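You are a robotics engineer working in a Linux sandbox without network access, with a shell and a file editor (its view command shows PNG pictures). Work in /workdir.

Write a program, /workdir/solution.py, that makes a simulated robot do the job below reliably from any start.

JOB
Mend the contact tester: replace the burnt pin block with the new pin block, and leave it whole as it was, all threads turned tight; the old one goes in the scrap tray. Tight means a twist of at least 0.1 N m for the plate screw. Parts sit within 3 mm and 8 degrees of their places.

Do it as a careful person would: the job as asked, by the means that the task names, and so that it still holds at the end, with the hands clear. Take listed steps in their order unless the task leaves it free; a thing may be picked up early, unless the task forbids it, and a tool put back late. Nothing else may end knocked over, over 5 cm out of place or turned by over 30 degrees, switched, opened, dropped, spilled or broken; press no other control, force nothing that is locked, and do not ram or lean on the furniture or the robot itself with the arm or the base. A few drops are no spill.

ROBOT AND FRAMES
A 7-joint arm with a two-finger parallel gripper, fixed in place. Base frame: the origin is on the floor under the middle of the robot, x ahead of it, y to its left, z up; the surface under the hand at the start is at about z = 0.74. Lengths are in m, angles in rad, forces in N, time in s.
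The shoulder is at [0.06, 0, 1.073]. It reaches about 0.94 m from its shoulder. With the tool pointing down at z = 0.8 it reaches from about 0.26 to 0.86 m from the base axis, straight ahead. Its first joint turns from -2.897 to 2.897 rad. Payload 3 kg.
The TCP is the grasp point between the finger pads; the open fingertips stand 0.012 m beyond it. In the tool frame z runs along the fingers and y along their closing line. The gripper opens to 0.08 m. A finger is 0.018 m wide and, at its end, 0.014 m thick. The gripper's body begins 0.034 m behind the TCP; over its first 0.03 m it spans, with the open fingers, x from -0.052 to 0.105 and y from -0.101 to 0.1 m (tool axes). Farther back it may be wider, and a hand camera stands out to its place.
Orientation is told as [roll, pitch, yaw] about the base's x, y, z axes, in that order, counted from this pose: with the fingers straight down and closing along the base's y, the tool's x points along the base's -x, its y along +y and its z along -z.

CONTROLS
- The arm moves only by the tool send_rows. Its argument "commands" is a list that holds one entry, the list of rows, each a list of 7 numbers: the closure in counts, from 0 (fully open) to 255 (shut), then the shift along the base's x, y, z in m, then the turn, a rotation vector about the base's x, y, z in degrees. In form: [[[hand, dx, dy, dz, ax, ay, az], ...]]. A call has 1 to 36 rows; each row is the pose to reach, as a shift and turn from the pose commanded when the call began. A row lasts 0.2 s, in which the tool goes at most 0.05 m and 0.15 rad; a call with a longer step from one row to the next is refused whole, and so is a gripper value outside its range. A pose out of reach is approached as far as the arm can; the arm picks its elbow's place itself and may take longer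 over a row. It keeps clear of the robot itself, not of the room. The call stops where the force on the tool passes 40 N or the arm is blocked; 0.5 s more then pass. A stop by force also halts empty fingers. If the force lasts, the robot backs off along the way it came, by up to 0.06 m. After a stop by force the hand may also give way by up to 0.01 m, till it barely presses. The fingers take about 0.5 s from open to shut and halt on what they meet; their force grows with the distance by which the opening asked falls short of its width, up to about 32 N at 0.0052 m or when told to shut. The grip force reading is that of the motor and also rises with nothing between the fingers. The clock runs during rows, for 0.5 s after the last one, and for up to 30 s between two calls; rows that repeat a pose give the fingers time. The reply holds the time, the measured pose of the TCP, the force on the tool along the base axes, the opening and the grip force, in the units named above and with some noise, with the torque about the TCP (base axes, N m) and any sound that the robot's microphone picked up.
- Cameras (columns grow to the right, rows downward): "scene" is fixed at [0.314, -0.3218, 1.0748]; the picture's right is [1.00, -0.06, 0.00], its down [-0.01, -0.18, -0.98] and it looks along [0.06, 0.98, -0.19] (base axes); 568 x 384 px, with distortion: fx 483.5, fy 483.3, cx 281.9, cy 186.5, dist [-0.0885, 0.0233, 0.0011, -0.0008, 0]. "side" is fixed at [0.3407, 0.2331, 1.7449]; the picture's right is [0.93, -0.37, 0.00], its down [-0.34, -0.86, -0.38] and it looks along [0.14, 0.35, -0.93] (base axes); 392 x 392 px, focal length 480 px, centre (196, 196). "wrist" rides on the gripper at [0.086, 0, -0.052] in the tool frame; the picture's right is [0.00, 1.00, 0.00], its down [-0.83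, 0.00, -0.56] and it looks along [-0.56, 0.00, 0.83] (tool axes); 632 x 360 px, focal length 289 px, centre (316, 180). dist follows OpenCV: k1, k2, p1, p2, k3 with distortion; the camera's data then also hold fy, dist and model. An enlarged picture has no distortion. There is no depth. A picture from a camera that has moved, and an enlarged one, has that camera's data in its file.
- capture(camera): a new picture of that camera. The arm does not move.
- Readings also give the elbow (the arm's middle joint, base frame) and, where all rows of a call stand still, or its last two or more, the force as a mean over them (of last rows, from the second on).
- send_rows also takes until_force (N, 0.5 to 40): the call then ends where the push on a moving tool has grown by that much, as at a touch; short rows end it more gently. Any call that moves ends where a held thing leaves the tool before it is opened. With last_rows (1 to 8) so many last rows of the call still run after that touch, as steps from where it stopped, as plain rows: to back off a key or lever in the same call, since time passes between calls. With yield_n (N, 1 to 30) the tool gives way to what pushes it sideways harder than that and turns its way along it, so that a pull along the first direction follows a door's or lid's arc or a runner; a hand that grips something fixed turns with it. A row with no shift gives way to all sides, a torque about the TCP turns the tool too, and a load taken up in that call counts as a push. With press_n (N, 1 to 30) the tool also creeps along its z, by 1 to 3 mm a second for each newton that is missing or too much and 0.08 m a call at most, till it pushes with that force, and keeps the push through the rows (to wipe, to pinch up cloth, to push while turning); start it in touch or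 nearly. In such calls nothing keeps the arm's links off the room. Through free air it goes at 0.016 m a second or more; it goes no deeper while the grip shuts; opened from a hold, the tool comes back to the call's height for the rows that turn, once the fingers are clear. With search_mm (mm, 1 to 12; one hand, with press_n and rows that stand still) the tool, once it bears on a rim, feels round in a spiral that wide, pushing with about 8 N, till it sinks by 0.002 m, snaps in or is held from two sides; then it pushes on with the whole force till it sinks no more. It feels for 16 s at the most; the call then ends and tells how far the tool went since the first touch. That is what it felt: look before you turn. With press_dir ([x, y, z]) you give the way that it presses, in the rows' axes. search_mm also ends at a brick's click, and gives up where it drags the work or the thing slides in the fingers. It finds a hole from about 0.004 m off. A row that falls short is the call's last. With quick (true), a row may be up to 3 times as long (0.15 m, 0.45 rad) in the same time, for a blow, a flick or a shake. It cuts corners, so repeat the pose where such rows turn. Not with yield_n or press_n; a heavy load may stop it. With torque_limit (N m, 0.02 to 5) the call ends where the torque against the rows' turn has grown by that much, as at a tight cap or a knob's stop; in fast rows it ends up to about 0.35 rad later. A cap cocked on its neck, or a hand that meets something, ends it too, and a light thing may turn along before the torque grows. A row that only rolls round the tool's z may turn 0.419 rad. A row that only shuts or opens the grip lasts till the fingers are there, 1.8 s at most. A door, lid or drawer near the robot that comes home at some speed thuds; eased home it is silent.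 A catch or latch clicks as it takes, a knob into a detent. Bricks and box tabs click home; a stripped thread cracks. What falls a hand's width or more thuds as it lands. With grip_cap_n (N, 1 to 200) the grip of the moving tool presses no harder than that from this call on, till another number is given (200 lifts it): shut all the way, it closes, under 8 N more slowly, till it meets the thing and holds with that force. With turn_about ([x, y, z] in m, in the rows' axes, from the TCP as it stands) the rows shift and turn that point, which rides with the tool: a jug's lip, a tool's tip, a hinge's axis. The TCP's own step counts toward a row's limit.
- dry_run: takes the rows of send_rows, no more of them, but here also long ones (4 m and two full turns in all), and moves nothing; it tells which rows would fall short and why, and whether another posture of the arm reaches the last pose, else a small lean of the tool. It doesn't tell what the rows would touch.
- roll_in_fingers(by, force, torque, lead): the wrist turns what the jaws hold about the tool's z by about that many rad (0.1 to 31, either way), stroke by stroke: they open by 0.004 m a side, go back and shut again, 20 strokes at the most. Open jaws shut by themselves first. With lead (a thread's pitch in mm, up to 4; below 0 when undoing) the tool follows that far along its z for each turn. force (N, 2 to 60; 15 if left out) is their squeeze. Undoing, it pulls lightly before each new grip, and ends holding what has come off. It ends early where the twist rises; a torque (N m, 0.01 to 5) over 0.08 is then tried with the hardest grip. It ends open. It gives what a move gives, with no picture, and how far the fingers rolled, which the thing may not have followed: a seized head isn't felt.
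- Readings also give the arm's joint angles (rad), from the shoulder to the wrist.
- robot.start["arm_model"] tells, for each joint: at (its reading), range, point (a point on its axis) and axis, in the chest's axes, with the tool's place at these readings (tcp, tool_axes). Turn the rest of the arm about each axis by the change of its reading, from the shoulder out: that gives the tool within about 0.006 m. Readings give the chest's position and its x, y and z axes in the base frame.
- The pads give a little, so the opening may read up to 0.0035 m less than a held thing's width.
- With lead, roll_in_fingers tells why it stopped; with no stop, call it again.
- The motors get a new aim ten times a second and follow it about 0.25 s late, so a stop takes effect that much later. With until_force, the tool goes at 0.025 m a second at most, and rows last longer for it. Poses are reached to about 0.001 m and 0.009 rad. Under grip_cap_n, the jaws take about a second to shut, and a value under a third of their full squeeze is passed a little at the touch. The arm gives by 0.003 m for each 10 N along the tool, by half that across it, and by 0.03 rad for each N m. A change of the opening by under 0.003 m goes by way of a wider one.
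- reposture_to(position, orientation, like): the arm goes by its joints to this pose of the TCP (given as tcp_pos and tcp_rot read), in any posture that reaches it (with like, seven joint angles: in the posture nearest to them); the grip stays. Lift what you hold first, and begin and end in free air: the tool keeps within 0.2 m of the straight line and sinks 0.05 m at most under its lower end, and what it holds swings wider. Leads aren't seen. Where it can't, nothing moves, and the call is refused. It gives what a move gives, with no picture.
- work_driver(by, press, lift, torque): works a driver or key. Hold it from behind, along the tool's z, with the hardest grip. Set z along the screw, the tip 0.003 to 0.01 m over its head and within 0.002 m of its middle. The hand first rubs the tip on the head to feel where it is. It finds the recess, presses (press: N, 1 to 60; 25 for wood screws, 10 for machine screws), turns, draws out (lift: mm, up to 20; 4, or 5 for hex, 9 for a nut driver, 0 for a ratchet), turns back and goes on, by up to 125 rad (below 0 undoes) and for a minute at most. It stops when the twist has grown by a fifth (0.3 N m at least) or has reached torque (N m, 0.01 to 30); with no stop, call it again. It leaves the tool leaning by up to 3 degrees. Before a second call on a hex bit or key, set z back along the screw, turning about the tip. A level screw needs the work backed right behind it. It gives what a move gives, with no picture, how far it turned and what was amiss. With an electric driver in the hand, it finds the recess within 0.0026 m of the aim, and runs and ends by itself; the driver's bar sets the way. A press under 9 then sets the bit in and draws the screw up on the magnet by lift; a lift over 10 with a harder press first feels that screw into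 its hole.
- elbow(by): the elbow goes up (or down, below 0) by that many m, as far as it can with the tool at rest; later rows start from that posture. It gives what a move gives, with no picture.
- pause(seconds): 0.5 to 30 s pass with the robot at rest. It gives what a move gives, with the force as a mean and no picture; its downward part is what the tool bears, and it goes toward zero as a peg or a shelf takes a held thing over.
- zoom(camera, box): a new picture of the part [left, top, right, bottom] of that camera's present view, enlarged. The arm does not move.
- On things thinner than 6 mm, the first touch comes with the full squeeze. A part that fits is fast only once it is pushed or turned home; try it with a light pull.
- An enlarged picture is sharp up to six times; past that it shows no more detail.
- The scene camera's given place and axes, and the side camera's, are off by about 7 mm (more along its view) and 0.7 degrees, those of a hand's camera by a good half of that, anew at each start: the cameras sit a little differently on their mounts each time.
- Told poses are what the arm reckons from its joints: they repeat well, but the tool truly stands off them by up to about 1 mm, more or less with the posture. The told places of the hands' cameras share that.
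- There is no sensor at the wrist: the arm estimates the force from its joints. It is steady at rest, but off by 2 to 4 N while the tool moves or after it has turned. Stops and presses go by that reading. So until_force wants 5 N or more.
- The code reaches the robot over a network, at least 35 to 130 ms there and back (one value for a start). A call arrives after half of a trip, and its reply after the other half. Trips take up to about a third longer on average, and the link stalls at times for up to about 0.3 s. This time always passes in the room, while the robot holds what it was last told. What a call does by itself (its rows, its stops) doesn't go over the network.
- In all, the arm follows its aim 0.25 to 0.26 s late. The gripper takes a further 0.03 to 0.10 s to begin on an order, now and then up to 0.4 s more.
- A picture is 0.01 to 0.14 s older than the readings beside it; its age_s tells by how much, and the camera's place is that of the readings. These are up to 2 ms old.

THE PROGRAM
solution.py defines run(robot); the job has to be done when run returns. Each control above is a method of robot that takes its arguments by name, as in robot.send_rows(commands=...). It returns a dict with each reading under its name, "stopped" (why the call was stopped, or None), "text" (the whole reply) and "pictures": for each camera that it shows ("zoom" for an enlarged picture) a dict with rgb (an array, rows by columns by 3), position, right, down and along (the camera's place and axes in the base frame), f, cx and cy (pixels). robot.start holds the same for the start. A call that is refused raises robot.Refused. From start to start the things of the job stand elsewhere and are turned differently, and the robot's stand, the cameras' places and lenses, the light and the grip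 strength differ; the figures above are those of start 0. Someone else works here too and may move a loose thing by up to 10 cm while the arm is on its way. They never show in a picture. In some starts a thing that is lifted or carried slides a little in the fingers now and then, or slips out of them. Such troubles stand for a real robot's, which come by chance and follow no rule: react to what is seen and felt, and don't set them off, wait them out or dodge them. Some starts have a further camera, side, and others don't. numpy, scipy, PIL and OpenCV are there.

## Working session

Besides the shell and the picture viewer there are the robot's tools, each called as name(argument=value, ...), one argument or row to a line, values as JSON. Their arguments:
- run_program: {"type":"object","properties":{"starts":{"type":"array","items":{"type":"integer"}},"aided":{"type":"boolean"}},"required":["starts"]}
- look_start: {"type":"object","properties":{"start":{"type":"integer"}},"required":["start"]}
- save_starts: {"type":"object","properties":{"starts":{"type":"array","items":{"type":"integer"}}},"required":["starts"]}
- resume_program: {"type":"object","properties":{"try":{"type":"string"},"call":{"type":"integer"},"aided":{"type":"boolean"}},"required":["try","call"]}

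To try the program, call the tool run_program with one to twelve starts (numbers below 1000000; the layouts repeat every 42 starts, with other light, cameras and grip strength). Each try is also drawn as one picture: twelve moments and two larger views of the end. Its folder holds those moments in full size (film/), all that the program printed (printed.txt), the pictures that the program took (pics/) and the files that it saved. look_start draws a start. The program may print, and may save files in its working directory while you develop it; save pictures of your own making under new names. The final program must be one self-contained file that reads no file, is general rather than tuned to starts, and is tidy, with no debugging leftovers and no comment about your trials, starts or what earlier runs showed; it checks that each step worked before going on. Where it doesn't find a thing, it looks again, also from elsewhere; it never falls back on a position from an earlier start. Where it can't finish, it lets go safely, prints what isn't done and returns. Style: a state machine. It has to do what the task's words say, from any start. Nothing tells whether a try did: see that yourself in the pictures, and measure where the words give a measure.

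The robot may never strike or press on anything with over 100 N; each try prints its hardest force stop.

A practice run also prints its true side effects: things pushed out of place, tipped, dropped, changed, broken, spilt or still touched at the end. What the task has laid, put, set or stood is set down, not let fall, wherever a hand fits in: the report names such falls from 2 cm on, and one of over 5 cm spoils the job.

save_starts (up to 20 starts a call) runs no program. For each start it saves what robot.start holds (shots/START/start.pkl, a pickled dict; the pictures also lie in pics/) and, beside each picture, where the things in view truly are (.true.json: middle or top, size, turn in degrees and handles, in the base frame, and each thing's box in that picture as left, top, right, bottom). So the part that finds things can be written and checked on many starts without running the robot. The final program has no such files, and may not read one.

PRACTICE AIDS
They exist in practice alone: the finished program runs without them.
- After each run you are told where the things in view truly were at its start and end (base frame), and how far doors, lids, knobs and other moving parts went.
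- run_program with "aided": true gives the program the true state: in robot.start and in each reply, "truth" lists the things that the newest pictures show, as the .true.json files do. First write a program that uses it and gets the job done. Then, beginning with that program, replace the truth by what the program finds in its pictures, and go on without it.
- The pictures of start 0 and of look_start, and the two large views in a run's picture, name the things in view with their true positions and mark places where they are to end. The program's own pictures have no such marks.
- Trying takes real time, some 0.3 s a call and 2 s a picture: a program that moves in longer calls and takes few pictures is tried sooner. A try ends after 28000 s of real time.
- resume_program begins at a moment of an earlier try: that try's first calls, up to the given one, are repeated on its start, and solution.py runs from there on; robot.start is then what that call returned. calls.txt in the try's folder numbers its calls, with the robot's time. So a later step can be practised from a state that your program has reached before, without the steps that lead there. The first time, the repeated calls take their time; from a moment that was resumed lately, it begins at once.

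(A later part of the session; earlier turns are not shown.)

```bash
cd /workdir; cat src/00_head.py src/10_shape.py src/20_hand.py src/30_view.py
```

```text
"""Mend the contact tester: swap its burnt pin block for the new one.

The job runs as a state machine (class Job). Things are located by fitting their edges in
the wrist camera's pictures. A pose is a 4 x 4 matrix in the base frame, lengths are in m.
"""
from collections import namedtuple
from contextlib import suppress
from enum import Enum
from functools import cached_property, lru_cache
from itertools import product

import cv2
import numpy as np
from scipy.spatial.transform import Rotation

DEG = np.pi / 180
MM = 0.001
TABLE = 0.74
SHOULDER = np.array([0.06, 0.0, 1.073])
REACH, WIDEST = 0.94, 0.08


class Setback(Exception):
    """A step did not have the result it should have."""


class Awkward(Setback):
    """A thing lies so that no grasp serves."""

    def __init__(self, thing):
        super().__init__(f"there is no way to take hold of the {thing.name} as it lies")
        self.thing = thing


# ---------------------------------------------------------------- poses

def shift(x=0.0, y=0.0, z=0.0):
    pose = np.eye(4)
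    pose[:3, 3] = x, y, z
    return pose


def turn(x=0.0, y=0.0, z=0.0):
    pose = np.eye(4)
    pose[:3, :3] = cv2.Rodrigues(np.array([x, y, z], float))[0]
    return pose


def flat(x, y, z, yaw):
    return shift(x, y, z) @ turn(z=yaw)


def nudge(six):
    return shift(*six[:3]) @ turn(*six[3:6])


def inv(pose):
    back = np.eye(4)
    back[:3, :3] = pose[:3, :3].T
    back[:3, 3] = -pose[:3, :3].T @ pose[:3, 3]
    return back


def apply(pose, points):
    return np.asarray(points, float) @ pose[:3, :3].T + pose[:3, 3]


def place_of(pose):
    return pose[:3, 3].copy()


def moved_to(pose, place):
    return shift(*(place - place_of(pose))) @ pose


def raised(pose, height):
    return shift(z=height) @ pose


def swung(pose, about, yaw):
    return flat(*about, yaw) @ shift(*-about) @ pose


def rotvec(pose):
    return Rotation.from_matrix(pose[:3, :3]).as_rotvec()


def yaw_of(pose):
    """The turn about the vertical that remains once the pose's lean is taken out."""
    return np.arctan2(pose[1, 0] - pose[0, 1], pose[0, 0] + pose[1, 1])


def tilt_of(pose):
    return np.arccos(np.clip(pose[2, 2], -1, 1))


def bearing_of(place):
    return np.arctan2(place[1] - SHOULDER[1], place[0] - SHOULDER[0])


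def wrap(angle, period=2 * np.pi):
    return (angle + period / 2) % period - period / 2


def norm(vectors):
    return np.linalg.norm(vectors, axis=-1)


def unit(vectors):
    return vectors / (norm(vectors)[..., None] + 1e-12)


def spread(span, step):
    """Evenly spaced values from -span to span, with zero among them."""
    count = int(np.ceil(span / step - 1e-9))
    return np.linspace(-span, span, 2 * count + 1) if count else np.zeros(1)


def grid(span_x, span_y, step):
    return np.array(list(product(spread(span_x, step), spread(span_y, step), [0.0])))


# ---------------------------------------------------------------- shapes

class Shape:
    """A rigid thing, given in mm.

    boxes: (x0, x1, y0, y1, z0, z1), then the radii of the level and the upright edges, if any;
    rods: upright (x, y, radius, z0, z1);
    rings: rims of holes (x, y, radius, z, +1 if seen from above or -1 if from below);
    lines: level edges (x0, y0, x1, y1, z, +1 or -1 likewise), with a wall's face to their right;
    bulk: boxes (x0, x1, y0, y1, z0, z1) that take up room but show no edges.
    """

    def __init__(self, boxes=(), rods=(), rings=(), lines=(), bulk=(), step=2.5):
        self.boxes = np.array([(*box, 0, 0)[:8] for box in boxes], float).reshape(-1, 8) * MM
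        self.rods = np.array(rods, float).reshape(-1, 5) * MM
        self.solids = np.vstack([self.boxes[:, :6], np.array(bulk, float).reshape(-1, 6) * MM])
        self.step = step * MM
        self.hulls = np.array([*self.solids, *[(x - r, x + r, y - r, y + r, z0, z1)
                                               for x, y, r, z0, z1 in self.rods]])
        self.low, self.high = self.hulls[:, 0::2].min(0), self.hulls[:, 1::2].max(0)
        self.middle, self.radius = (self.low + self.high) / 2, norm(self.high - self.low) / 2
        self.corners = np.array(list(product(*zip(self.low, self.high))))
        rings = np.array(rings, float).reshape(-1, 5) * [MM, MM, MM, MM, 1]
        lines = np.array(lines, float).reshape(-1, 6) * [MM, MM, MM, MM, MM, 1]
        self.holes = np.unique(rings[:, :2], axis=0)
        self.rims = np.array([*self._box_rims(), *self._round_rims(rings),
                               *self._line_rims(lines)]).reshape(-1, 13)
        self._flanks = np.array([(x, y, z, side * radius) for x, y, radius, z0, z1 in self.rods
                                 for z in self._along(z0, z1) for side in (1, -1)]).reshape(-1, 4)

    # A rim sample is its place, its direction, the normals of its two faces and its radius.

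    def _along(self, start, end):
        count = max(2, int(np.linalg.norm(end - start) / self.step))
        return np.linspace(start, end, count + 2)[1:-1]

    def _box_rims(self):
        axes = np.eye(3)
        for box, a in product(self.boxes, range(3)):
            radius, corner = box[6:] if a < 2 else box[:5:-1]
            ends = box[:6].reshape(3, 2) + np.outer(np.where(axes[a], corner, radius), [1, -1])
            b, c = (a + 1) % 3, (a + 2) % 3
            for along, i, j in product(self._along(*ends[a]), (0, 1), (0, 1)):
                point = axes[a] * along + axes[b] * ends[b, i] + axes[c] * ends[c, j]
                yield [*point, *axes[a], *axes[b] * (2 * i - 1), *axes[c] * (2 * j - 1), radius]

    def _round_rims(self, rings):
        circles = [(*ring, 0) for ring in rings]
        for x, y, radius, z0, z1 in self.rods:
            circles += [(x, y, radius, z0, -1, 1), (x, y, radius, z1, 1, 1)]
        for x, y, radius, z, facing, outer in circles:
            count = max(16, int(2 * np.pi * radius / self.step))
            for angle in np.arange(count) * 2 * np.pi / count:
                c, s = np.cos(angle), np.sin(angle)
                yield [x + radius * c, y + radius * s, z, -s, c, 0,
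                       0, 0, facing, c * outer, s * outer, 0, 0]

    def _line_rims(self, lines):
        for x0, y0, x1, y1, z, facing in lines:
            c, s = unit(np.array([x1 - x0, y1 - y0]))
            for point in self._along(np.array([x0, y0, z]), np.array([x1, y1, z])):
                yield [*point, c, s, 0, 0, 0, facing, s, -c, 0, 0]

    def edges(self, eye):
        """The points and directions of the edges that face the eye."""
        point, tangent, one, two, radius = np.split(self.rims, [3, 6, 9, 12], axis=1)
        sight = unit(eye - point)
        sees_one, sees_two = (sight * one).sum(1) > 0.02, (sight * two).sum(1) > 0.02
        inner = sees_one & sees_two
        outward = unit(np.cross(tangent, sight))
        outward *= np.sign((outward * (one + two)).sum(1))[:, None]
        outward[inner] = unit(one + two)[inner]
        sharp = (sees_one | sees_two) & ~(inner & (radius[:, 0] > 1.5 * MM))
        toward = (eye - self._flanks[:, :3]) * [1, 1, 0]
        size = self._flanks[:, 3:]
        near = np.clip(np.abs(size) / (norm(toward)[:, None] + 1e-9), 0, 1)
        across = np.cross([0, 0, 1.0], unit(toward)) * np.sqrt(1 - near ** 2)
        flank = self._flanks[:, :3] + size * across + np.abs(size) * near * unit(toward)
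        flank = flank[near[:, 0] < 1]
        return (np.vstack([(point + radius * outward)[sharp], flank]),
                np.vstack([tangent[sharp], np.tile([0, 0, 1.0], (len(flank), 1))]))

    def hides(self, eye, points, grow):
        """Which of the points lie behind this shape, seen from the eye."""
        ray = eye - points
        ray = np.where(np.abs(ray) < 1e-9, 1e-9, ray)

        def crosses(low, high):
            one, two = (low - points) / ray, (high - points) / ray
            enter, leave = np.minimum(one, two).max(1), np.maximum(one, two).min(1)
            return (enter < leave) & (leave > 0) & (enter < 1)

        hidden = np.zeros(len(points), bool)
        if not crosses(self.low - grow, self.high + grow).any():
            return hidden
        for box in self.boxes:
            margin = grow - 0.45 * box[7]
            hidden |= crosses(box[0:6:2] - margin, box[1:6:2] + margin)
        for x, y, radius, z0, z1 in self.rods:
            offset = points[:, :2] - [x, y]
            a, b = (ray[:, :2] ** 2).sum(1), (ray[:, :2] * offset).sum(1)
            square = b * b - a * ((offset ** 2).sum(1) - (radius + grow) ** 2)
            root = np.sqrt(np.maximum(square, 0))
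            ends = (np.array([[z0 - grow], [z1 + grow]]) - points[:, 2]) / ray[:, 2]
            enter = np.maximum((-b - root) / a, ends.min(0))
            leave = np.minimum((-b + root) / a, ends.max(0))
            hidden |= (square > 0) & (enter < leave) & (leave > 0) & (enter < 1)
        return hidden

    def distance(self, points):
        """How far each point is from the shape; zero or less inside it."""
        nearest = np.full(len(points), np.inf)
        for box in self.solids:
            outside = np.maximum(box[0::2] - points, points - box[1::2])
            nearest = np.minimum(nearest, norm(np.maximum(outside, 0)) + np.minimum(outside.max(1), 0))
        for x, y, radius, z0, z1 in self.rods:
            outside = np.column_stack([norm(points[:, :2] - [x, y]) - radius,
                                       np.maximum(z0 - points[:, 2], points[:, 2] - z1)])
            nearest = np.minimum(nearest, norm(np.maximum(outside, 0)) + np.minimum(outside.max(1), 0))
        return nearest

    @lru_cache(maxsize=None)
    def skin(self, spacing):
        """Points spread over the shape's surface."""
        def ticks(low, high):
            return np.linspace(low, high, int(np.ceil((high - low) / spacing)) + 1)

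        points = []
        for box in self.solids:
            grid = np.array(list(product(*[ticks(*ends) for ends in box.reshape(3, 2)])))
            points += list(grid[((grid == box[0::2]) | (grid == box[1::2])).any(1)])
        for x, y, radius, z0, z1 in self.rods:
            points += [(x + radius * np.cos(arc / radius), y + radius * np.sin(arc / radius), z)
                       for arc, z in product(ticks(0, 2 * np.pi * radius), ticks(z0, z1))]
        return np.array(points)


# ---------------------------------------------------------------- the hand and its reach

DOWN = np.diag([-1.0, 1.0, -1.0, 1.0])
CAMERA_PITCH = 34.22 * DEG
CAMERA_PLACE = np.array([0.0864, 0.0, -0.0517])
CAMERA = shift(*CAMERA_PLACE) @ turn(y=-CAMERA_PITCH) @ turn(z=90 * DEG)
PALM = Shape(rods=[(0, 0, 46, -150, -105)],
             bulk=[(-20, 20, -102, 102, -60, -35), (-28, 28, -102, 102, -105, -60), (-31, 31, -86, 0, -141, -105),
                   (-8, 8, 0, 100, -122, -105), (-52, -28, -16, 16, -81, -47), (76, 112, -14, 14, -84, -47),
                   (28, 90, -6, 6, -100, -68)])
WRIST = Shape(rods=[(0, 0, 55, -280, -150)])


@lru_cache(maxsize=None)
def fingers(opening_mm, room=0):
    inner = opening_mm / 2
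    return Shape([(-half - room, half + room, *sorted([side * inner, side * (inner + thick + room)]), z0, z1)
                  for half, thick, z0, z1 in [(9, 14, -6, 12), (10, 21, -18, -6), (11, 27, -35, -18)]
                  for side in (1, -1)], step=50)


@lru_cache(maxsize=None)
def hand_spheres(opening_mm, room):
    """The hand as points in the tool frame, each with the room that it needs round it."""
    parts = [(fingers(opening_mm, room).skin(5 * MM), 0.0),
             (PALM.skin(10 * MM), 3.5 * MM), (WRIST.skin(20 * MM), 12 * MM)]
    return (np.vstack([points for points, _ in parts]),
            np.concatenate([np.full(len(points), need) for points, need in parts]))


def hand_pose(place, yaw, tilt=0.0):
    """Fingers down, camera behind as seen along the yaw; a tilt points the fingers ahead."""
    return flat(*place, yaw) @ turn(y=-tilt) @ DOWN


def camera_pose(place, yaw, pitch):
    """The hand pose that puts the camera at a place, looking ahead by pitch from straight down."""
    return hand_pose(place, yaw, pitch - CAMERA_PITCH) @ shift(*-CAMERA_PLACE)


def hand_yaw(pose):
    """The hand's yaw, counted the way round that the last joint can turn."""
    middle = bearing_of(place_of(pose)) + 45 * DEG
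    return middle + wrap(yaw_of(pose @ DOWN) - middle)


def in_reach(pose, spare=0.0):
    shoulder = apply(inv(pose), SHOULDER) + [0, 0, 0.207]
    stretch = np.hypot(norm(shoulder[:2]) - 0.088, shoulder[2])
    twist = hand_yaw(pose) - bearing_of(place_of(pose))
    return 0.24 < stretch < 0.7175 - spare and -100 * DEG < twist < 190 * DEG


def drawn_in(pose, distance):
    bearing = bearing_of(place_of(pose))
    return shift(-distance * np.cos(bearing), -distance * np.sin(bearing)) @ pose


def between(start, end, fractions):
    """Poses on the straight way from one hand pose to another."""
    def split(pose):
        yaw = hand_yaw(pose)
        return np.array([*place_of(pose), yaw, *rotvec(turn(z=-yaw) @ pose @ DOWN)])

    first, last = split(start), split(end)
    return [flat(*mix[:4]) @ turn(*mix[4:]) @ DOWN for mix in first + np.outer(fractions, last - first)]


def steps_between(start, end, stride, swing):
    middle = between(start, end, [0.5])[0]
    angle = norm(rotvec(inv(start) @ middle)) + norm(rotvec(inv(middle) @ end))
    return max(1, int(np.ceil(max(norm(place_of(end) - place_of(start)) / stride, angle / swing))))


class Arm:
    """Moves the arm, keeps its latest readings and carries the held thing's pose along."""

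    ROW_TIME, MOST_ROWS = 0.2, 36
    RISE, SINK, CREEP = 0.025, 0.015, 0.004

    def __init__(self, robot):
        self.robot = robot
        self.held, self.hold = None, None
        self.bias = self.lag = np.eye(4)
        self.read(robot.start)
        self.gap = self.opening

    def read(self, reply):
        turned = Rotation.from_euler("xyz", reply["tcp_rot"]).as_rotvec()
        self.told = shift(*reply["tcp_pos"]) @ turn(*turned) @ DOWN
        self.force = np.array(reply["ft_force"], float)
        self.twist = reply["wrist_torque"][2]
        self.opening, self.clock = reply["opening"], reply["time_s"]
        self.stopped = reply.get("stopped")
        self.reckon(self.bias @ self.told)

    def reckon(self, pose):
        """Takes this as the hand's pose, and counts later readings from it."""
        self.pose, self.bias = pose, pose @ inv(self.told)
        if self.held:
            self.held.pose = pose @ self.hold

    @property
    def aim(self):
        """The pose that the motors were last given; the hand lags a little behind it."""
        return self.pose @ self.lag

    def miss(self, pose):
        """How far the hand is from a pose; a turn counts as it would 0.1 m from the fingers."""
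        return norm(place_of(pose) - place_of(self.pose)) + 0.1 * norm(rotvec(inv(pose) @ self.pose))

    def send(self, poses, **options):
        """Runs through the poses, one to a row. Tells whether nothing stopped it."""
        closure = round(255 * (1 - np.clip(self.gap / WIDEST, 0, 1)))
< truncated lines 374-379 >
...s(some[-1]) < 1.6 * MM
            self.lag = inv(self.pose) @ between(self.pose, some[-1], [0.75 * arrived])[0]
            if self.held and self.opening < self.gap + 1.5 * MM:
                lost, self.held = self.held, None
                lost.lose()
                self.grip(self.gap + 7 * MM)
                raise Setback(f"the {lost.name} is no longer in the fingers")
            if self.stopped:
                return False
        return True

    def follow(self, waypoints, speed):
        """Goes through free air from waypoint to waypoint, starting and ending each leg gently."""
        poses = [self.aim]
        for end in waypoints:
            count = steps_between(poses[-1], end, speed * self.ROW_TIME, 0.12)
            pace = np.cumsum([0.5] + [1] * (count - 1) + [0.4, 0.1])
            poses += between(poses[-1], end, pace / pace[-1])
        if not self.send(poses[1:]) or self.miss(waypoints[-1]) > 8 * MM:
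            raise Setback(f"the hand did not arrive ({self.stopped or 'it fell short'})")

    def settle(self, pose):
        """Takes up a pose close by with care."""
        for _ in range(2):
            if self.miss(pose) > 1.3 * MM:
                self.follow([pose], 0.03)

    def feel(self, end, force=10, creep=4 * MM):
        """Goes slowly to a pose, slower still at the end, or as far as a firm touch."""
        rest, rising = self.force, end[2, 3] > self.pose[2, 3] + 5 * MM
        for _ in range(6):
            before, way = self.miss(end), norm(place_of(end) - place_of(self.pose))
            poses = [self.aim]
            brake = between(self.pose, end, [1 - creep / max(way, creep, 1e-9)])[0]
            for stop, speed in [(brake, self.RISE if rising else self.SINK), (end, self.CREEP)]:
                count = steps_between(poses[-1], stop, speed * self.ROW_TIME, 0.1)
                poses += between(poses[-1], stop, np.arange(1, count + 1) / count)
            if self.send(poses[1:], until_force=force):
                return True
            if norm(self.force - rest) > 0.8 * force or before - self.miss(end) < 0.2 * MM:
                break
        return False

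    def grip(self, gap):
        self.gap = gap
        self.send([self.aim] * 2)

    def press(self, force, rows):
        return self.send([self.aim] * rows, press_n=force, press_dir=[0, 0, -1])


# ---------------------------------------------------------------- pictures

# Each colour is a range of log(red / green) and of log(green / blue), counted from the table's.
COLOURS = {
    "blue": (-3.0, -0.35, -3.0, -0.5),
    "red": (0.42, 4.0, -0.7, 0.5),
    "green": (-4.0, -0.4, 0.0, 3.0),
    "gold": (0.04, 0.42, 0.3, 4.0),
    "brown": (0.1, 0.42, 0.08, 0.8),
}
DIRECTIONS = 12


def chroma(rgb):
    return -np.diff(np.log(rgb + 6), axis=-1)


def direction_of(normals):
    return np.rint(np.arctan2(normals[..., 1], normals[..., 0]) * DIRECTIONS / np.pi).astype(int) % DIRECTIONS


class View:
    """One picture of the wrist camera, with the poses at which it was taken."""

    def __init__(self, picture, mount, tint, opening):
        self.rgb = cv2.GaussianBlur(np.asarray(picture["rgb"], np.float32), (0, 0), 0.8)
        self.size = np.array(self.rgb.shape[1::-1])
        self.focal = picture["f"]
        self.centre = np.array([picture["cx"], picture["cy"]]) - 0.5
        axes = np.column_stack([picture[name] for name in ("right", "down", "along")])
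        self.told = shift(*picture["position"]) @ turn(*rotvec(axes))
        self.pose = self.told @ mount
        self.tint = tint
        self.tool = self.told @ inv(CAMERA)
        self.fingers = fingers(round(opening / MM))

    def project(self, points):
        local = apply(inv(self.pose), points)
        return self.centre + self.focal * local[..., :2] / np.maximum(local[..., 2:], 1e-3)

    def cast(self, pixels, height):
        """Where the pixels' lines of sight pass a height."""
        slope = (np.asarray(pixels, float) - self.centre) / self.focal
        ray = slope @ self.pose[:3, :2].T + self.pose[:3, 2]
        return place_of(self.pose) + ray * (height - self.pose[2, 3]) / np.minimum(ray[..., 2:], -0.01)

    def shows(self, pixels, border=3):
        return ((pixels >= border) & (pixels <= self.size - 1 - border)).all(-1)

    def index(self, pixels):
        whole = np.clip(np.rint(pixels), 0, self.size - 1).astype(int)
        return whole[..., 1], whole[..., 0]

    def coloured(self, colour):
        tone = chroma(self.rgb) - self.tint
        return ((tone > COLOURS[colour][0::2]) & (tone < COLOURS[colour][1::2])).all(-1)

    def covered(self, bodies, grow):
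        """The pixels that the bodies, each a shape and its pose, take up."""
        mask = np.zeros(self.rgb.shape[:2], np.uint8)
        for shape, pose in bodies:
            for box in shape.hulls:
                corners = list(product(*(box.reshape(3, 2) + [-grow, grow])))
                pixels = np.clip(self.project(apply(pose, corners)), -1e4, 1e4)
                cv2.fillConvexPoly(mask, cv2.convexHull(np.rint(pixels).astype(np.int32)), 1)
        return mask > 0

    @cached_property
    def gradient(self):
        """The strength and the direction of the change of colour at each pixel."""
        gx, gy = (cv2.Sobel(self.rgb, -1, *order, scale=1 / 8) for order in ((1, 0), (0, 1)))
        xx, xy, yy = (cv2.GaussianBlur((a * b).sum(-1), (0, 0), 0.7)
                      for a, b in ((gx, gx), (gx, gy), (gy, gy)))
        return np.sqrt(np.hypot(xx - yy, 2 * xy)), np.arctan2(2 * xy, xx - yy) / 2

    @cached_property
    def grain(self):
        return max(0.5, float(np.percentile(self.gradient[0], 40)))

    @cached_property
    def crispness(self):
        """How far the gradient stands out from that round it; the edges of shadows hardly do."""
        return self.gradient[0] - cv2.GaussianBlur(self.gradient[0], (0, 0), 2)

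    @cached_property
    def edges(self):
        strength, angle = self.gradient
        gx, gy = ((strength * part(angle) * 20 / self.grain).astype(np.int16) for part in (np.cos, np.sin))
        return (cv2.Canny(gx, gy, 45, 75, L2gradient=True) > 0) & (self.crispness > 0.6 * self.grain)

    def distance_to(self, edges):
        """For each of several directions, how far each pixel is from an edge that runs that way."""
        maps = []
        for angle in np.arange(DIRECTIONS) * np.pi / DIRECTIONS:
            alike = edges & (np.abs(wrap(self.gradient[1] - angle, np.pi)) < 18 * DEG)
            maps.append(cv2.distanceTransform((~alike).astype(np.uint8), cv2.DIST_L2, 3))
        return np.array(maps)

    @cached_property
    def edge_distance(self):
        return self.distance_to(self.edges)

    def traced(self, bodies):
        """The pixels on the edges of the bodies, and on the fingers."""
        mask = self.covered([(self.fingers, self.tool)], MM).astype(np.uint8)
        for body in bodies:
            points, pixels, normals = self.outline(*body, [other for other in bodies if other is not body])
            strokes = normals[:, ::-1] * [-1, 1] * body[0].step * self.focal / norm(points - place_of(self.pose))[:, None]
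            cv2.polylines(mask, np.rint(np.stack([pixels - strokes, pixels + strokes], 1)).astype(np.int32), False, 1, 3)
        return mask > 0

    def outline(self, shape, pose, screens):
        """The edge points of a shape that this picture shows: places, pixels and normals."""
        eye = place_of(self.pose)
        points, tangents = shape.edges(apply(inv(pose), eye))
        points, tangents = apply(pose, points), tangents @ pose[:3, :3].T
        seen = np.flatnonzero(self.shows(self.project(points)))
        for screen, at, grow in [(shape, pose, -0.1 * MM), (self.fingers, self.tool, 0.3 * MM),
                                 *[(*body, -0.3 * MM) for body in screens]]:
            back = inv(at)
            seen = seen[~screen.hides(apply(back, eye), apply(back, points[seen]), grow)]
        pixels = self.project(points[seen])
        along = unit(self.project(points[seen] + tangents[seen] * 1e-4) - pixels)
        return points[seen], pixels, along[:, ::-1] * [-1, 1]

    def edge_offsets(self, pixels, normals, reach):
        """How far along each normal the likeliest edge lies, and whether there is one."""
        if not len(pixels):
            return np.zeros(0), np.zeros(0, bool)
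        steps = np.arange(-reach - 1, reach + 1.1, 0.5)
        across = pixels[:, None] + normals[:, None] * steps[:, None]
        sideways = normals[:, None, ::-1] * [1, -1]
        profile = sum(cv2.remap(self.rgb, (across + side * sideways).astype(np.float32), None,
                                cv2.INTER_CUBIC, borderMode=cv2.BORDER_REPLICATE)
                      for side in (-2.4, -1.2, 0, 1.2, 2.4)) / 5
        slope = norm(profile[:, 2:] - profile[:, :-2])
        before, peak, after, steps = slope[:, :-2], slope[:, 1:-1], slope[:, 2:], steps[2:-2]
        merit = np.sqrt(peak) * np.exp(-1.5 * (steps / reach) ** 2)
        merit *= (peak > before) & (peak >= after) & (peak > 1.8 * self.grain)
        best = np.arange(len(pixels)), merit.argmax(1)
        bend = np.minimum((before - 2 * peak + after)[best], -1e-6)
        return steps[best[1]] + 0.25 * (before - after)[best] / bend, merit[best] > 0

    def support(self, shape, pose, screens):
        """The share of a shape's edges that the picture bears out; all directions count alike."""
        _, pixels, normals = self.outline(shape, pose, screens)
        offsets, found = self.edge_offsets(pixels, normals, 3)
        at = self.index(pixels + normals * offsets[:, None])
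        askew = np.abs(wrap(self.gradient[1][at] - np.arctan2(normals[:, 1], normals[:, 0]), np.pi))
        found &= (np.abs(offsets) < 1.3) & (askew < 25 * DEG) & (self.crispness[at] > 0.3 * self.grain)
        facing = len(shape.edges(apply(inv(pose), place_of(self.pose)))[0])
        borne, whole = (np.linalg.det(some.T @ some) for some in (normals[found], normals))
        return np.sqrt(max(borne, 0) / (whole + 1)) * min(1, 3 * len(pixels) / facing)

    def search(self, shape, poses, offsets, step, screens):
        """Tries each pose at each offset. Gives each at its best offset, the best first."""
        ranked = []
        for pose in poses:
            points, _, normals = self.outline(shape, pose, screens)
            if len(points) < 8:
                continue
            some = slice(None, None, len(points) // 150 * 2 + 1)
            pixels = self.project(points[some] + offsets[:, None])
            distance = self.edge_distance[(direction_of(normals[some]), *self.index(pixels))]
            leeway = 2 + step * self.focal / norm(points.mean(0) - place_of(self.pose))
            score = (np.clip(1 - distance / leeway, 0, 1) * self.shows(pixels)).mean(1)
            ranked.append((score.max(), shift(*offsets[score.argmax()]) @ pose))
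        return [pose for _, pose in sorted(ranked, key=lambda entry: -entry[0])]


def blobs(mask, least):
    """The connected patches of a mask as lists of pixels, the largest first."""
    _, labels, stats, _ = cv2.connectedComponentsWithStats(mask.astype(np.uint8))
    areas = stats[:, cv2.CC_STAT_AREA]
    return [np.argwhere(labels == label)[:, ::-1] for label in np.argsort(-areas)
            if label and areas[label] >= least]


def slack(x=0.0, y=0.0, z=0.0, roll=0.0, pitch=0.0, yaw=0.0):
    """How far a fit may well move a pose, in mm and degrees."""
    return np.array([x * MM, y * MM, z * MM, roll * DEG, pitch * DEG, yaw * DEG])


def fit(views, shape, pose, freedom, screens=(), pivot=None, reaches=(6, 4, 3, 2), mount=slack()):
    """Moves a pose till the shape's edges lie on those in the pictures.

    It moves along and about the pivot's axes. With slack for the mount, the views move too.
    """
    pivot = shift(*place_of(pose)) if pivot is None else pivot
    local, cameras = inv(pivot) @ pose, [view.pose for view in views]
    scale, change = np.concatenate([freedom, mount]), np.zeros(12)
    frame = pivot
    for reach in reaches:
        slopes, misses = [], []
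        for view in views:
            points, pixels, normals = view.outline(shape, frame @ local, screens)
            offsets, found = view.edge_offsets(pixels, normals, reach)
            seen = apply(inv(view.pose), points)
            pull = np.column_stack([normals, -(normals * seen[:, :2]).sum(1) / seen[:, 2]])
            pull *= view.focal / seen[:, 2:]
            push = pull @ (inv(frame) @ view.pose)[:3, :3].T
            slopes.append(np.hstack([push, np.cross(apply(inv(frame), points), push),
                                     -pull, -np.cross(seen, pull)])[found] * scale)
            misses.append(offsets[found])
        slopes, misses, step = np.vstack(slopes), np.concatenate(misses), np.zeros(12)
        for width in np.geomspace(reach, reach / 3, 8):
            weight = (1 + ((misses - slopes @ step) / width) ** 2) ** -2 * (2 / reach) ** 2
            step = np.linalg.solve(slopes.T @ (slopes * weight[:, None]) + np.eye(12),
                                   slopes.T @ (weight * misses) - change)
        change += step
        frame = pivot @ nudge(change[:6] * freedom)
        for view, camera in zip(views, cameras):
            view.pose = camera @ nudge(change[6:] * mount)
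    return frame @ local


class Eye:
    """Takes pictures with the wrist camera, whose seat on the hand is off by the mount."""

    PIXEL = 0.25 * MM

    def __init__(self, robot, arm):
        self.robot, self.arm = robot, arm
        self.mount, self.tint = np.eye(4), np.array([0.03, 0.16])
        self.sample = robot.start["pictures"]["wrist"]

    def develop(self, picture):
        view = View(picture, self.mount, self.tint, self.arm.opening)
        self.arm.reckon(view.tool)
        return view

    def wide(self):
        return self.develop(self.robot.capture(camera="wrist")["pictures"]["wrist"])

    def coloured_places(self, colour, height):
        """Where the fixed camera sees a colour, if what shows it lies at this height."""
        view = View(self.robot.capture(camera="scene")["pictures"]["scene"], np.eye(4), self.tint, WIDEST)
        return view.cast(np.argwhere(view.coloured(colour))[:, ::-1], height)

    def close(self, points):
        """An enlarged picture that takes in the points."""
        lens = View(self.sample, self.mount, self.tint, self.arm.opening)
        lens.pose = self.arm.pose @ CAMERA @ self.mount
        pixels = np.clip(lens.project(points), 0, lens.size)
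        finest = self.PIXEL * lens.focal / norm(points.mean(0) - place_of(lens.pose))
        size = lens.size * np.clip(max(*np.ptp(pixels, axis=0) / lens.size, finest), 0.2, 1)
        corner = np.clip((pixels.max(0) + pixels.min(0) - size) / 2, 0, lens.size - size)
        box = np.rint([*corner, *(corner + size)]).astype(int).tolist()
        return self.develop(self.robot.zoom(camera="wrist", box=box)["pictures"]["zoom"])
```

```bash
cd /workdir; sed -n 108,122p src/20_hand.py; cat src/40_things.py src/50_scene.py
```

```text
    def miss(self, pose):
        """How far the hand is from a pose; a turn counts as it would 0.1 m from the fingers."""
        return norm(place_of(pose) - place_of(self.pose)) + 0.1 * norm(rotvec(inv(pose) @ self.pose))

    def send(self, poses, **options):
        """Runs through the poses, one to a row. Tells whether nothing stopped it."""
        closure = round(255 * (1 - np.clip(self.gap / WIDEST, 0, 1)))
        for first in range(0, len(poses), self.MOST_ROWS):
            some, aim = poses[first:first + self.MOST_ROWS], self.aim
            rows = [[closure, *(place_of(pose) - place_of(aim)).tolist(), *(rotvec(pose @ inv(aim)) / DEG).tolist()]
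                    for pose in some]
            self.read(self.robot.send_rows(commands=[rows], **options))
            arrived = not self.stopped and "press_n" not in options and self.miss(some[-1]) < 1.6 * MM
            self.lag = inv(self.pose) @ between(self.pose, some[-1], [0.75 * arrived])[0]
            if self.held and self.opening < self.gap + 1.5 * MM:
# ---------------------------------------------------------------- the things, in mm

POST_X, POCKET_X = 72, 23.5
POCKET_Z, KEEPER_Z, SPACER_Z, NEST_Z, POST_TOP, SCREW_Z = 40, 56, 64, 78, 82, 88
SHANK, SCREW_HEAD, SCREW_TRAVEL = 16, 4, 6
TRAY_FLOOR, RACK_FLOOR, RACK_TOP = 4, 6, 70
BAR_Z, BAR_IN, BAR_OUT = 102.5, 21, 31


def both_sides(x0, x1, y0, y1, z0, z1):
    return [(x0, x1, y0, y1, z0, z1), (x0, x1, -y1, -y0, z0, z1)]


def nest_boxes(z):
    return [(-86, 86, -29, 29, z, z + 10), (-59.2, -55.1, -16.1, 16.1, z + 10, z + 19),
            *both_sides(16.1, 38.3, 24.6, 28.7, z + 10, z + 19),
            *both_sides(-50.1, -27.8, 24.6, 28.7, z + 10, z + 19),
            *both_sides(53.3, 59.4, 13, 24.1, z + 10, z + 25)]


def walls(half_x, half_y, thick, z0, z1, x=0):
    return [(x - half_x, x - half_x + thick, -half_y, half_y, z0, z1),
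            (x + half_x - thick, x + half_x, -half_y, half_y, z0, z1),
            (x - half_x, x + half_x, -half_y, thick - half_y, z0, z1),
            (x - half_x, x + half_x, half_y - thick, half_y, z0, z1)]


def rim(half_x, half_y, corner, z, facing):
    sides = [(corner - half_x, -half_y, half_x - corner, -half_y),
             (half_x, corner - half_y, half_x, half_y - corner)]
    return [(*np.multiply(side, sign), z, facing) for side in sides for sign in (1, -1)]


CASE = (-100, 100, -55, 55, 0, POCKET_Z, 2, 2)
WHOLE_TESTER = Shape([CASE, (-86, 86, -20, 20, KEEPER_Z, SPACER_Z), *nest_boxes(NEST_Z)],
                     rings=[(POCKET_X, 0, 7, SCREW_Z, 1)], step=3)
BASE = Shape([CASE], rods=[(x, 0, *size) for x in (POST_X, -POST_X)
                           for size in [(9, POCKET_Z, KEEPER_Z), (6, KEEPER_Z, POST_TOP - 0.5)]],
             bulk=[*walls(16.5, 22.5, 3.9, POCKET_Z, POCKET_Z + 6, POCKET_X), (-118, 118, -10, 10, 0, 7)])
NEST = Shape(nest_boxes(0), rings=[(POCKET_X, 0, 7, 10, 1)],
             bulk=[(x - 5, x + 5, -5, 5, 10, 20) for x in (POST_X, -POST_X)])
KEEPER = Shape([(-86, 86, -20, 20, 0, 8)],
               rings=[(x, 0, radius, z, facing) for z, facing in [(8, 1), (0, -1)]
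                      for x, radius in [(POST_X, 6.5), (-POST_X, 6.5), (POCKET_X, 7)]])
SPACER = Shape(rods=[(0, 0, 10.35, 0.3, 14)], rings=[(0, 0, 7.2, 14, 1), (0, 0, 7.2, 0.3, -1)], step=1.5)
BLOCK = Shape([(-12, 12, -18, 18, 0, 16, 1, 1)], bulk=[(-3, 3, -4.5, 4.5, 16, 36)], step=1.5)
PINS = Shape([(-2, 2, -3.3, 3.3, 17, 35.5)], step=1.5)
HEAD = Shape(rods=[(0, 0, 5.5, 0, 2.6)], step=1)
SCREW = Shape(rods=[(0, 0, 2.8, 1, SHANK), (0, 0, 5.5, SHANK, SHANK + 3)], step=0.8)
TRAY = Shape(lines=[*rim(45, 37.5, 12, 24, 1), *rim(44, 36.5, 12, 1, -1)],
             bulk=[*walls(45, 37.5, 4, 0, 25), (-45, 45, -37, 37, 0, TRAY_FLOOR)])
STAND = Shape([(-36, 36, -18, 18, 0, 8, 1, 1)], rods=[(x, 0, 4.85, 8, 18) for x in (18, -18)])
LEAFLET = Shape([(-210, 210, 0, 297, -2, 0)], step=6,
                lines=[(-200, 130, 200, 130, 0, 1), *[(x, 8, x, 250, 0, 1) for x in (-101, 0, 101)]])
DRIVER = Shape([(-20.6, 20.6, -20.5, 20.5, 112.2, 219.9, 4.5, 5)],
               rods=[(0, 0, 14.4, 94, 112), (0, 0, 3.25, 10, 84)], bulk=[(-1, 1, -1, 1, 0, 10)])
RACK_BLOCK = (-52.5, 137.5, -35, 35, 0, RACK_TOP)
RACK = Shape([RACK_BLOCK], rings=[(0, 0, 5.3, RACK_TOP, 1)], bulk=[(66, 106, -20, 20, RACK_TOP, 198)], step=4)
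FULL_RACK = Shape([RACK_BLOCK, (-20.6, 20.6, -20.5, 20.5, 118, 226, 4.5, 5)], step=4)


def grasps(width, yaws, tip_height, tilts, alongs=(0,), cost=0.0):
    """Ways to hold a thing from above, each as (cost, hand pose in the thing's frame, width).

    The fingertips end tip_height over the thing's foot, a distance along from its middle.
    """
    for yaw, tilt, along in product(np.multiply(yaws, DEG), np.multiply(tilts, DEG), alongs):
        height = tip_height + 12 * np.cos(tilt) + 9 * abs(np.sin(tilt))
        place = np.array([along * np.cos(yaw % np.pi), along * np.sin(yaw % np.pi), height]) * MM
        yield cost + 3 * abs(tilt) + 0.1 * abs(along), hand_pose(place, yaw, tilt), width * MM


TILTS = (0, *np.outer((8, 15, 25, 35, 45, 55, 65, 75, 90, 105, 120, 135), (1, -1)).flat)
NEST_GRASPS = [*grasps(58, (0, 180), 1.5, TILTS[:5], (-6,)), *grasps(58, (0, 180), 5, TILTS[:7], (-6,), 0.5)]
KEEPER_GRASPS = [*grasps(40, (0, 180), 1.2, TILTS[:5], (-4,)), *grasps(40, (0, 180), 3, TILTS[:7], (-4,), 0.5)]
SPACER_GRASPS = [*grasps(20, range(0, 360, 45), 1.5, TILTS, (0, 3.5, -3.5, 6, -6)),
                 *grasps(20, range(0, 360, 45), 5, TILTS[:5], cost=0.5),
                 *[(3.0, shift(z=7 * MM) @ turn(z=roll * DEG) @ turn(x=side * np.pi / 2) @ shift(z=-5 * MM), 14 * MM)
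                   for roll, side in product(range(0, 360, 15), (1, -1))]]
CORNER_TO_CORNER = [base + side * angle for base, side, angle in product((0, 180), (1, -1), (26, 34, 42))]
BLOCK_GRASPS = [grasp for tip_height, cost in [(2, 0.0), (8.3, 0.1)] for grasp in
                [*grasps(24, (90, 270), tip_height, TILTS, (0, 6, -6, 11, -11), cost),
                 *grasps(36, (0, 180), tip_height, TILTS, (0, 6, -6), cost + 0.3),
                 *grasps(42.5, CORNER_TO_CORNER, tip_height, TILTS[:7], cost=cost + 4.0)]]
BLOCK_GRASPS += grasps(24, (90, 270), 10, range(-30, 31, 3), (12, -12), 2.0)
SCREW_GRASPS = [(0.01 * tilt + 0.3 * back - 0.1 * x,
                 hand_pose((0, 0, (SHANK + 1.5) * MM), -side * np.pi / 2, side * tilt * DEG)
                 @ shift(-side * x * MM, 0, -(7.7 + back) * MM), 11 * MM)
                for side, tilt, x, back in product((1, -1), (0, 45, 55, 65, 79), (0, 6.5), (0, 1.5))]
SCREW_GRASPS += [(3 + 0.1 * abs(x), shift(z=10 * MM) @ turn(x=-79 * DEG) @ hand_pose((x * MM, 0, 9 * MM), yaw), 20 * MM)
                 for yaw, x in product((0, np.pi), (0, 5, -5))]
DRIVER_GRASPS = [(0.03 * tilt, hand_pose((0, 0, 199 * MM), yaw * DEG, tilt * DEG), 42 * MM)
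                 for yaw in range(0, 360, 90) for tilt in (*range(0, 44, 4), 48, 56, 64)]


UPRIGHT, ON_SIDE, ON_END = np.eye(4), turn(y=90 * DEG), turn(x=90 * DEG)
LIKELY, SURE = 0.3, 0.52


class Thing:
    """Something on the table; its pose is None while it is not known.

    It looks the same after a turn by its period, it can lie on the table in each of its rests,
    its colour is centred on its core, and its mark is a detail that tells its top from its foot.
    It counts as seen where a picture bears out the sure share of its edges.
    """

    def __init__(self, name, shape, colour=None, period=360, holds=(), rests=(UPRIGHT,),
                 core=None, mark=None, sure=SURE):
        self.name, self.shape, self.colour, self.mark, self.sure = name, shape, colour, mark, sure
        self.period = period * DEG
        self.grasps = holds
        self.rests = [self.resting(rest) for rest in rests]
        self.core = shape.hulls[0].reshape(3, 2).mean(1) if core is None else np.array(core) * MM
        self.pose = None
        self.last_place = None

    def resting(self, turned):
        return raised(turned, -self.lowest(turned))

    def lowest(self, pose):
        return apply(pose, self.shape.skin(self.shape.radius / 8))[:, 2].min()

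    def reversals(self, pose):
        """The poses in which the thing's body takes up the same room, turned over or end for end."""
        return [pose @ shift(*self.core) @ turn(*axis) @ shift(*-self.core) for axis in np.pi * np.eye(3)]

    def centred(self, grasp):
        """What becomes of a grasp once the fingers have shut."""
        return grasp @ shift(y=apply(inv(grasp), self.core)[1])

    def lose(self):
        if self.pose is not None:
            self.pose, self.last_place = None, self.middle()

    def middle(self):
        return apply(self.pose, self.core)

    def box(self, margin, pose=None):
        corners = self.shape.corners + margin * np.sign(self.shape.corners - self.shape.middle)
        return apply(self.pose if pose is None else pose, corners)


# ---------------------------------------------------------------- the scene

ON_TABLE = slack(4, 4, yaw=5)
Fit = namedtuple("Fit", "support pose")
NO_FIT = Fit(0.0, None)


def best_of(fits):
    return max([NO_FIT, *fits], key=lambda entry: entry.support)


class Scene:
    """Where the things are, as the pictures tell it."""

    def __init__(self):
        self.base = Thing("tester", BASE)
        self.nest = Thing("nest plate", NEST, "blue", 360, NEST_GRASPS)
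        self.keeper = Thing("keeper plate", KEEPER, None, 360, KEEPER_GRASPS, (UPRIGHT, ON_END))
        self.spacers = [Thing(f"{which} spacer", SPACER, "gold", 1, SPACER_GRASPS, (UPRIGHT, ON_END))
                        for which in ("first", "second")]
        self.burnt, self.fresh = (Thing(f"{which} pin block", BLOCK, None, 180, BLOCK_GRASPS,
                                        (UPRIGHT, ON_SIDE, ON_END), mark=PINS) for which in ("burnt", "new"))
        self.screw = Thing("fallen screw", SCREW, None, 1, SCREW_GRASPS, [turn(x=79 * DEG)],
                           core=(0, 0, 10), sure=LIKELY)
        self.tray = Thing("scrap tray", TRAY, "red", 180, core=(0, 0, 12))
        self.driver = Thing("electric driver", DRIVER, "red", 90, DRIVER_GRASPS, (ON_SIDE, UPRIGHT))
        self.rack = Thing("driver rack", RACK, "brown")
        self.stand = Thing("screw stand", STAND, period=180)
        self.leaflet = Thing("leaflet", LEAFLET, rests=[turn(x=60.5 * DEG)], core=(0, 30, 0))
        self.things = [self.base, self.nest, self.keeper, *self.spacers, self.burnt, self.fresh, self.screw,
                       self.tray, self.driver, self.rack, self.stand, self.leaflet]
        self.seats = {part: shift(x * MM, 0, z * MM) for part, x, z in [
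            (self.nest, 0, NEST_Z), (self.keeper, 0, KEEPER_Z),
            (self.spacers[0], POST_X, SPACER_Z), (self.spacers[1], -POST_X, SPACER_Z),
            (self.burnt, POCKET_X, POCKET_Z), (self.fresh, POCKET_X, POCKET_Z)]}

    def set_tester(self, pose):
        self.base.pose = pose
        for part in (self.nest, self.keeper, *self.spacers, self.burnt):
            part.pose = pose @ self.seats[part]

    @property
    def bench(self):
        """A frame at the tester's foot, with x leading away from the robot."""
        outward = bearing_of(place_of(self.base.pose))
        return flat(*place_of(self.base.pose), outward + wrap(yaw_of(self.base.pose) + 90 * DEG - outward, np.pi))

    def bodies(self, *but):
        return [(thing.shape, thing.pose) for thing in self.things if thing.pose is not None and thing not in but]

    def room(self, points, *but):
        """How far each point is from the table or the nearest thing, up to 0.05 m."""
        room = np.minimum(points[:, 2] - TABLE, 0.05)
        low, high = points.min(0) - 0.05, points.max(0) + 0.05
        for shape, pose in self.bodies(*but):
            corners = apply(pose, shape.corners)
            if (corners.min(0) < high).all() and (corners.max(0) > low).all():
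                local = apply(inv(pose), points)
                near = np.flatnonzero(((local > shape.low - 0.05) & (local < shape.high + 0.05)).all(1))
                if len(near):
                    room[near] = np.minimum(room[near], shape.distance(local[near]))
        return room

    def clutter(self, view, *but):
        """The pixels near edges that no known thing accounts for."""
        known = view.covered([*self.bodies(*but), (view.fingers, view.tool)], 4 * MM)
        stray = view.edges & (view.gradient[0] > 2.5 + 3 * view.grain) & ~known
        rows, columns = np.nonzero(stray)
        places = apply(inv(self.bench), view.cast(np.column_stack([columns, rows]), TABLE))
        stray[rows, columns] = (np.abs(places[:, :2]) < [0.36, 0.5]).all(1)
        return cv2.dilate(stray.astype(np.uint8), np.ones((7, 7), np.uint8)) > 0

    def best_fit(self, view, thing, poses, offsets, step, freedom, pivot=None):
        """The best fit among some poses, each tried at offsets that lie a step apart."""
        screens, fits = self.bodies(thing), []
        for pose in view.search(thing.shape, poses, offsets, step, screens)[:4]:
            reach = 3 + step * view.focal / norm(apply(pose, thing.core) - place_of(view.pose))
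            pose = fit([view], thing.shape, pose, freedom, screens, pivot, np.geomspace(reach, 2, 4))
            fits.append(Fit(view.support(thing.shape, pose, screens), pose))
        return best_of(fits)

    def find(self, view, thing, freedom=ON_TABLE):
        """Looks for a thing all over a picture. Gives the likely fits, the best first."""
        if thing.colour:
            mask = view.coloured(thing.colour) & ~view.covered(self.lookalikes(thing), 3 * MM)
            mask = cv2.morphologyEx(mask.astype(np.uint8), cv2.MORPH_CLOSE, np.ones((7, 7), np.uint8))
        else:
            mask = self.clutter(view, thing)
        patches = sorted(blobs(mask, 40), key=lambda patch: -(view.crispness[view.index(patch)] ** 2).sum())
        fits = []
        for patch, rest in product(patches[:5], thing.rests):
            core = apply(rest, thing.core)
            radius = norm((apply(rest, thing.shape.corners) - core)[:, :2]).max()
            places = view.cast(patch, TABLE + core[2])
            middle, half = (places.max(0) + places.min(0)) / 2, np.ptp(places, axis=0)[:2] / 2
            if not 0.2 * radius < norm(half) < 0.1 + 2 * radius:
                continue
            step = np.clip(radius / 12, 2 * MM, 10 * MM)
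            yaws = np.arange(0, thing.period if tilt_of(rest) < DEG else 2 * np.pi, 7.5 * DEG)
            poses = [flat(*middle, yaw) @ shift(*-core) @ rest for yaw in yaws]
            offsets = grid(*(0.5 * radius + np.maximum(half - 0.7 * radius, 0)), step)
            fits.append(self.best_fit(view, thing, poses, offsets, step, freedom))
        fits = [entry for entry in fits if entry.support > LIKELY and not self.overlaps(thing, entry.pose)]
        return sorted(fits, key=lambda entry: -entry.support)

    def gaps(self, thing, pose):
        """How far from the other things each point of a thing would be."""
        points = apply(pose, thing.shape.skin(8 * MM))
        return np.min([np.ones(len(points)), *(shape.distance(apply(inv(at), points))
                                               for shape, at in self.bodies(thing))], axis=0)

    def overlaps(self, thing, pose):
        return (self.gaps(thing, pose) < -1.5 * MM).mean() > 0.1

    def is_possible(self, thing, pose):
        return thing.lowest(pose) > TABLE - 12 * MM and not self.overlaps(thing, pose)

    def lookalikes(self, thing):
        """The known things that may show the same colour as this one."""
        return [(other.shape, other.pose) for other in self.things if other is not thing and other.pose is not None
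                and (other.colour == thing.colour or other in (self.leaflet, self.rack) and thing.colour != "red")]

    def refind(self, view, thing, pose):
        """Looks for a thing near a pose, at the same height and lean."""
        round_ = thing.period <= DEG and tilt_of(pose) < 10 * DEG
        poses = [swung(pose, apply(pose, thing.core), yaw) for yaw in spread(0 if round_ else 9 * DEG, 3 * DEG)]
        return self.best_fit(view, thing, poses, grid(9 * MM, 9 * MM, 1.5 * MM), 1.5 * MM,
                             slack(4, 4) if round_ else ON_TABLE)

    def joint_fit(self, views, thing, pose, reaches=(8, 6, 4, 3, 2)):
        """Fits a thing to several pictures at once, free to move every way."""
        screens = self.bodies(thing)
        pose = fit(views, thing.shape, pose, slack(3, 3, 3, 6, 6, 6), screens, shift(*apply(pose, thing.core)), reaches)
        return Fit(np.mean(sorted(view.support(thing.shape, pose, screens) for view in views)[-2:]), pose)

    def right_way_round(self, views, thing, pose):
        """Of the poses that look much alike, the fit that the details bear out; upright if in doubt."""
        def merit(found):
            screens = [*self.bodies(thing), (thing.shape, found.pose)]
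            detail = np.mean([view.support(thing.mark, found.pose, screens) for view in views]) if thing.mark else 0
            return found.support + detail + self.is_possible(thing, found.pose) + 0.08 * found.pose[2, 2]

        found = self.joint_fit(views, thing, pose, (16, 12, 8, 6, 4, 3, 2))
        return max([found, *(self.joint_fit(views, thing, other) for other in thing.reversals(found.pose))], key=merit)


class Hunt:
    """Looks for a fallen thing in any pose, by breeding guesses that match several pictures."""

    def __init__(self, scene, views, thing):
        self.scene, self.views, self.thing = scene, views, thing
        self.random = np.random.default_rng(0)
        self.rims = self.random.permutation(thing.shape.rims)[:110]
        self.inside = thing.core + self.random.uniform(-0.35, 0.35, (12, 3)) * np.diff(thing.shape.hulls[0])[::2]
        self.distances = [view.distance_to(view.edges & ~view.traced(scene.bodies(thing))) for view in views]
        self.tones = [view.coloured(thing.colour) & ~view.covered(scene.lookalikes(thing), 0)
                      for view in views] if thing.colour else None

    def score(self, turns, places, leeway):
        point, tangent, one, two, radius = np.split(self.rims, [3, 6, 9, 12], axis=1)
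        matrices, total = turns.as_matrix(), 0.0
        backs = matrices.transpose(0, 2, 1)
        points = (point + radius * unit(one + two) - self.thing.core) @ backs + places[:, None]
        ahead = points + MM * tangent @ backs
        for number, view in enumerate(self.views):
            sight = place_of(view.pose) - places
            local = (sight[:, None] @ matrices)[:, 0]
            pixels = view.project(points)
            along = view.project(ahead) - pixels
            faces = (local @ one.T > 0).astype(int) + (local @ two.T > 0)
            weight = (faces == 1) + 0.5 * (faces == 2) * (radius[:, 0] < 1.5 * MM)
            distance = self.distances[number][(direction_of(along[..., ::-1] * [-1, 1]), *view.index(pixels))]
            near = np.clip(1 - distance / (1.5 + leeway * view.focal / norm(sight))[:, None], 0, 1)
            total += (near * weight * view.shows(pixels)).sum(1) / (weight.sum(1) + 1)
            if self.tones:
                inside = (self.inside - self.thing.core) @ backs + places[:, None]
                total += 0.3 * self.tones[number][view.index(view.project(inside))].mean(1)
        return total

    def guesses(self, centre, span, count):
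        """Poses about a centre in which the thing would lie on something."""
        thing, random = self.thing, self.random
        places = centre + random.uniform([-span, -span, -0.04], [span, span, 0.03 + thing.shape.radius], (count, 3))
        room = self.scene.room(places, thing)
        places = places[(room > 0) & (room < 0.7 * thing.shape.radius)]
        rests = np.array(thing.rests)[random.integers(len(thing.rests), size=len(places)), :3, :3]
        turned = Rotation.from_rotvec(random.uniform(-np.pi, np.pi, places.shape) * [0, 0, 1])
        leaning = Rotation.from_rotvec(random.laplace(0, 10 * DEG, places.shape))
        return leaning * turned * Rotation.from_matrix(rests), places

    def run(self, centre, span):
        size = self.thing.shape.radius
        leeways = np.geomspace(3 * MM + size / 6, MM, 10)
        turns, places = self.guesses(centre, span, 60000)
        scores = np.concatenate([self.score(turns[some], places[some], leeways[0])
                                 for some in np.array_split(np.arange(len(places)), 10)])
        for leeway, count in zip(leeways, np.geomspace(1000, 25, len(leeways)).astype(int)):
            brood = 6000 // count
            parents = np.repeat(np.argsort(-scores)[:count], brood)
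            steps = self.random.normal(0, leeway / 2, (len(parents), 6)) * self.random.uniform(0, 1, (len(parents), 1))
            steps[::brood] = 0
            turns, places = Rotation.from_rotvec(2 * steps[:, 3:] / size) * turns[parents], places[parents] + steps[:, :3]
            scores = self.score(turns, places, leeway)
            best = scores.reshape(-1, brood).argmax(1) + np.arange(0, len(parents), brood)
            turns, places, scores = turns[best], places[best], scores[best]
        poses = [shift(*places[best]) @ turn(*turns[best].as_rotvec()) @ shift(*-self.thing.core)
                 for best in np.argsort(-scores)[:10]]
        fits = [self.scene.joint_fit(self.views, self.thing, pose) for pose in poses]
        return best_of(found for found in fits if self.scene.is_possible(self.thing, found.pose))
```

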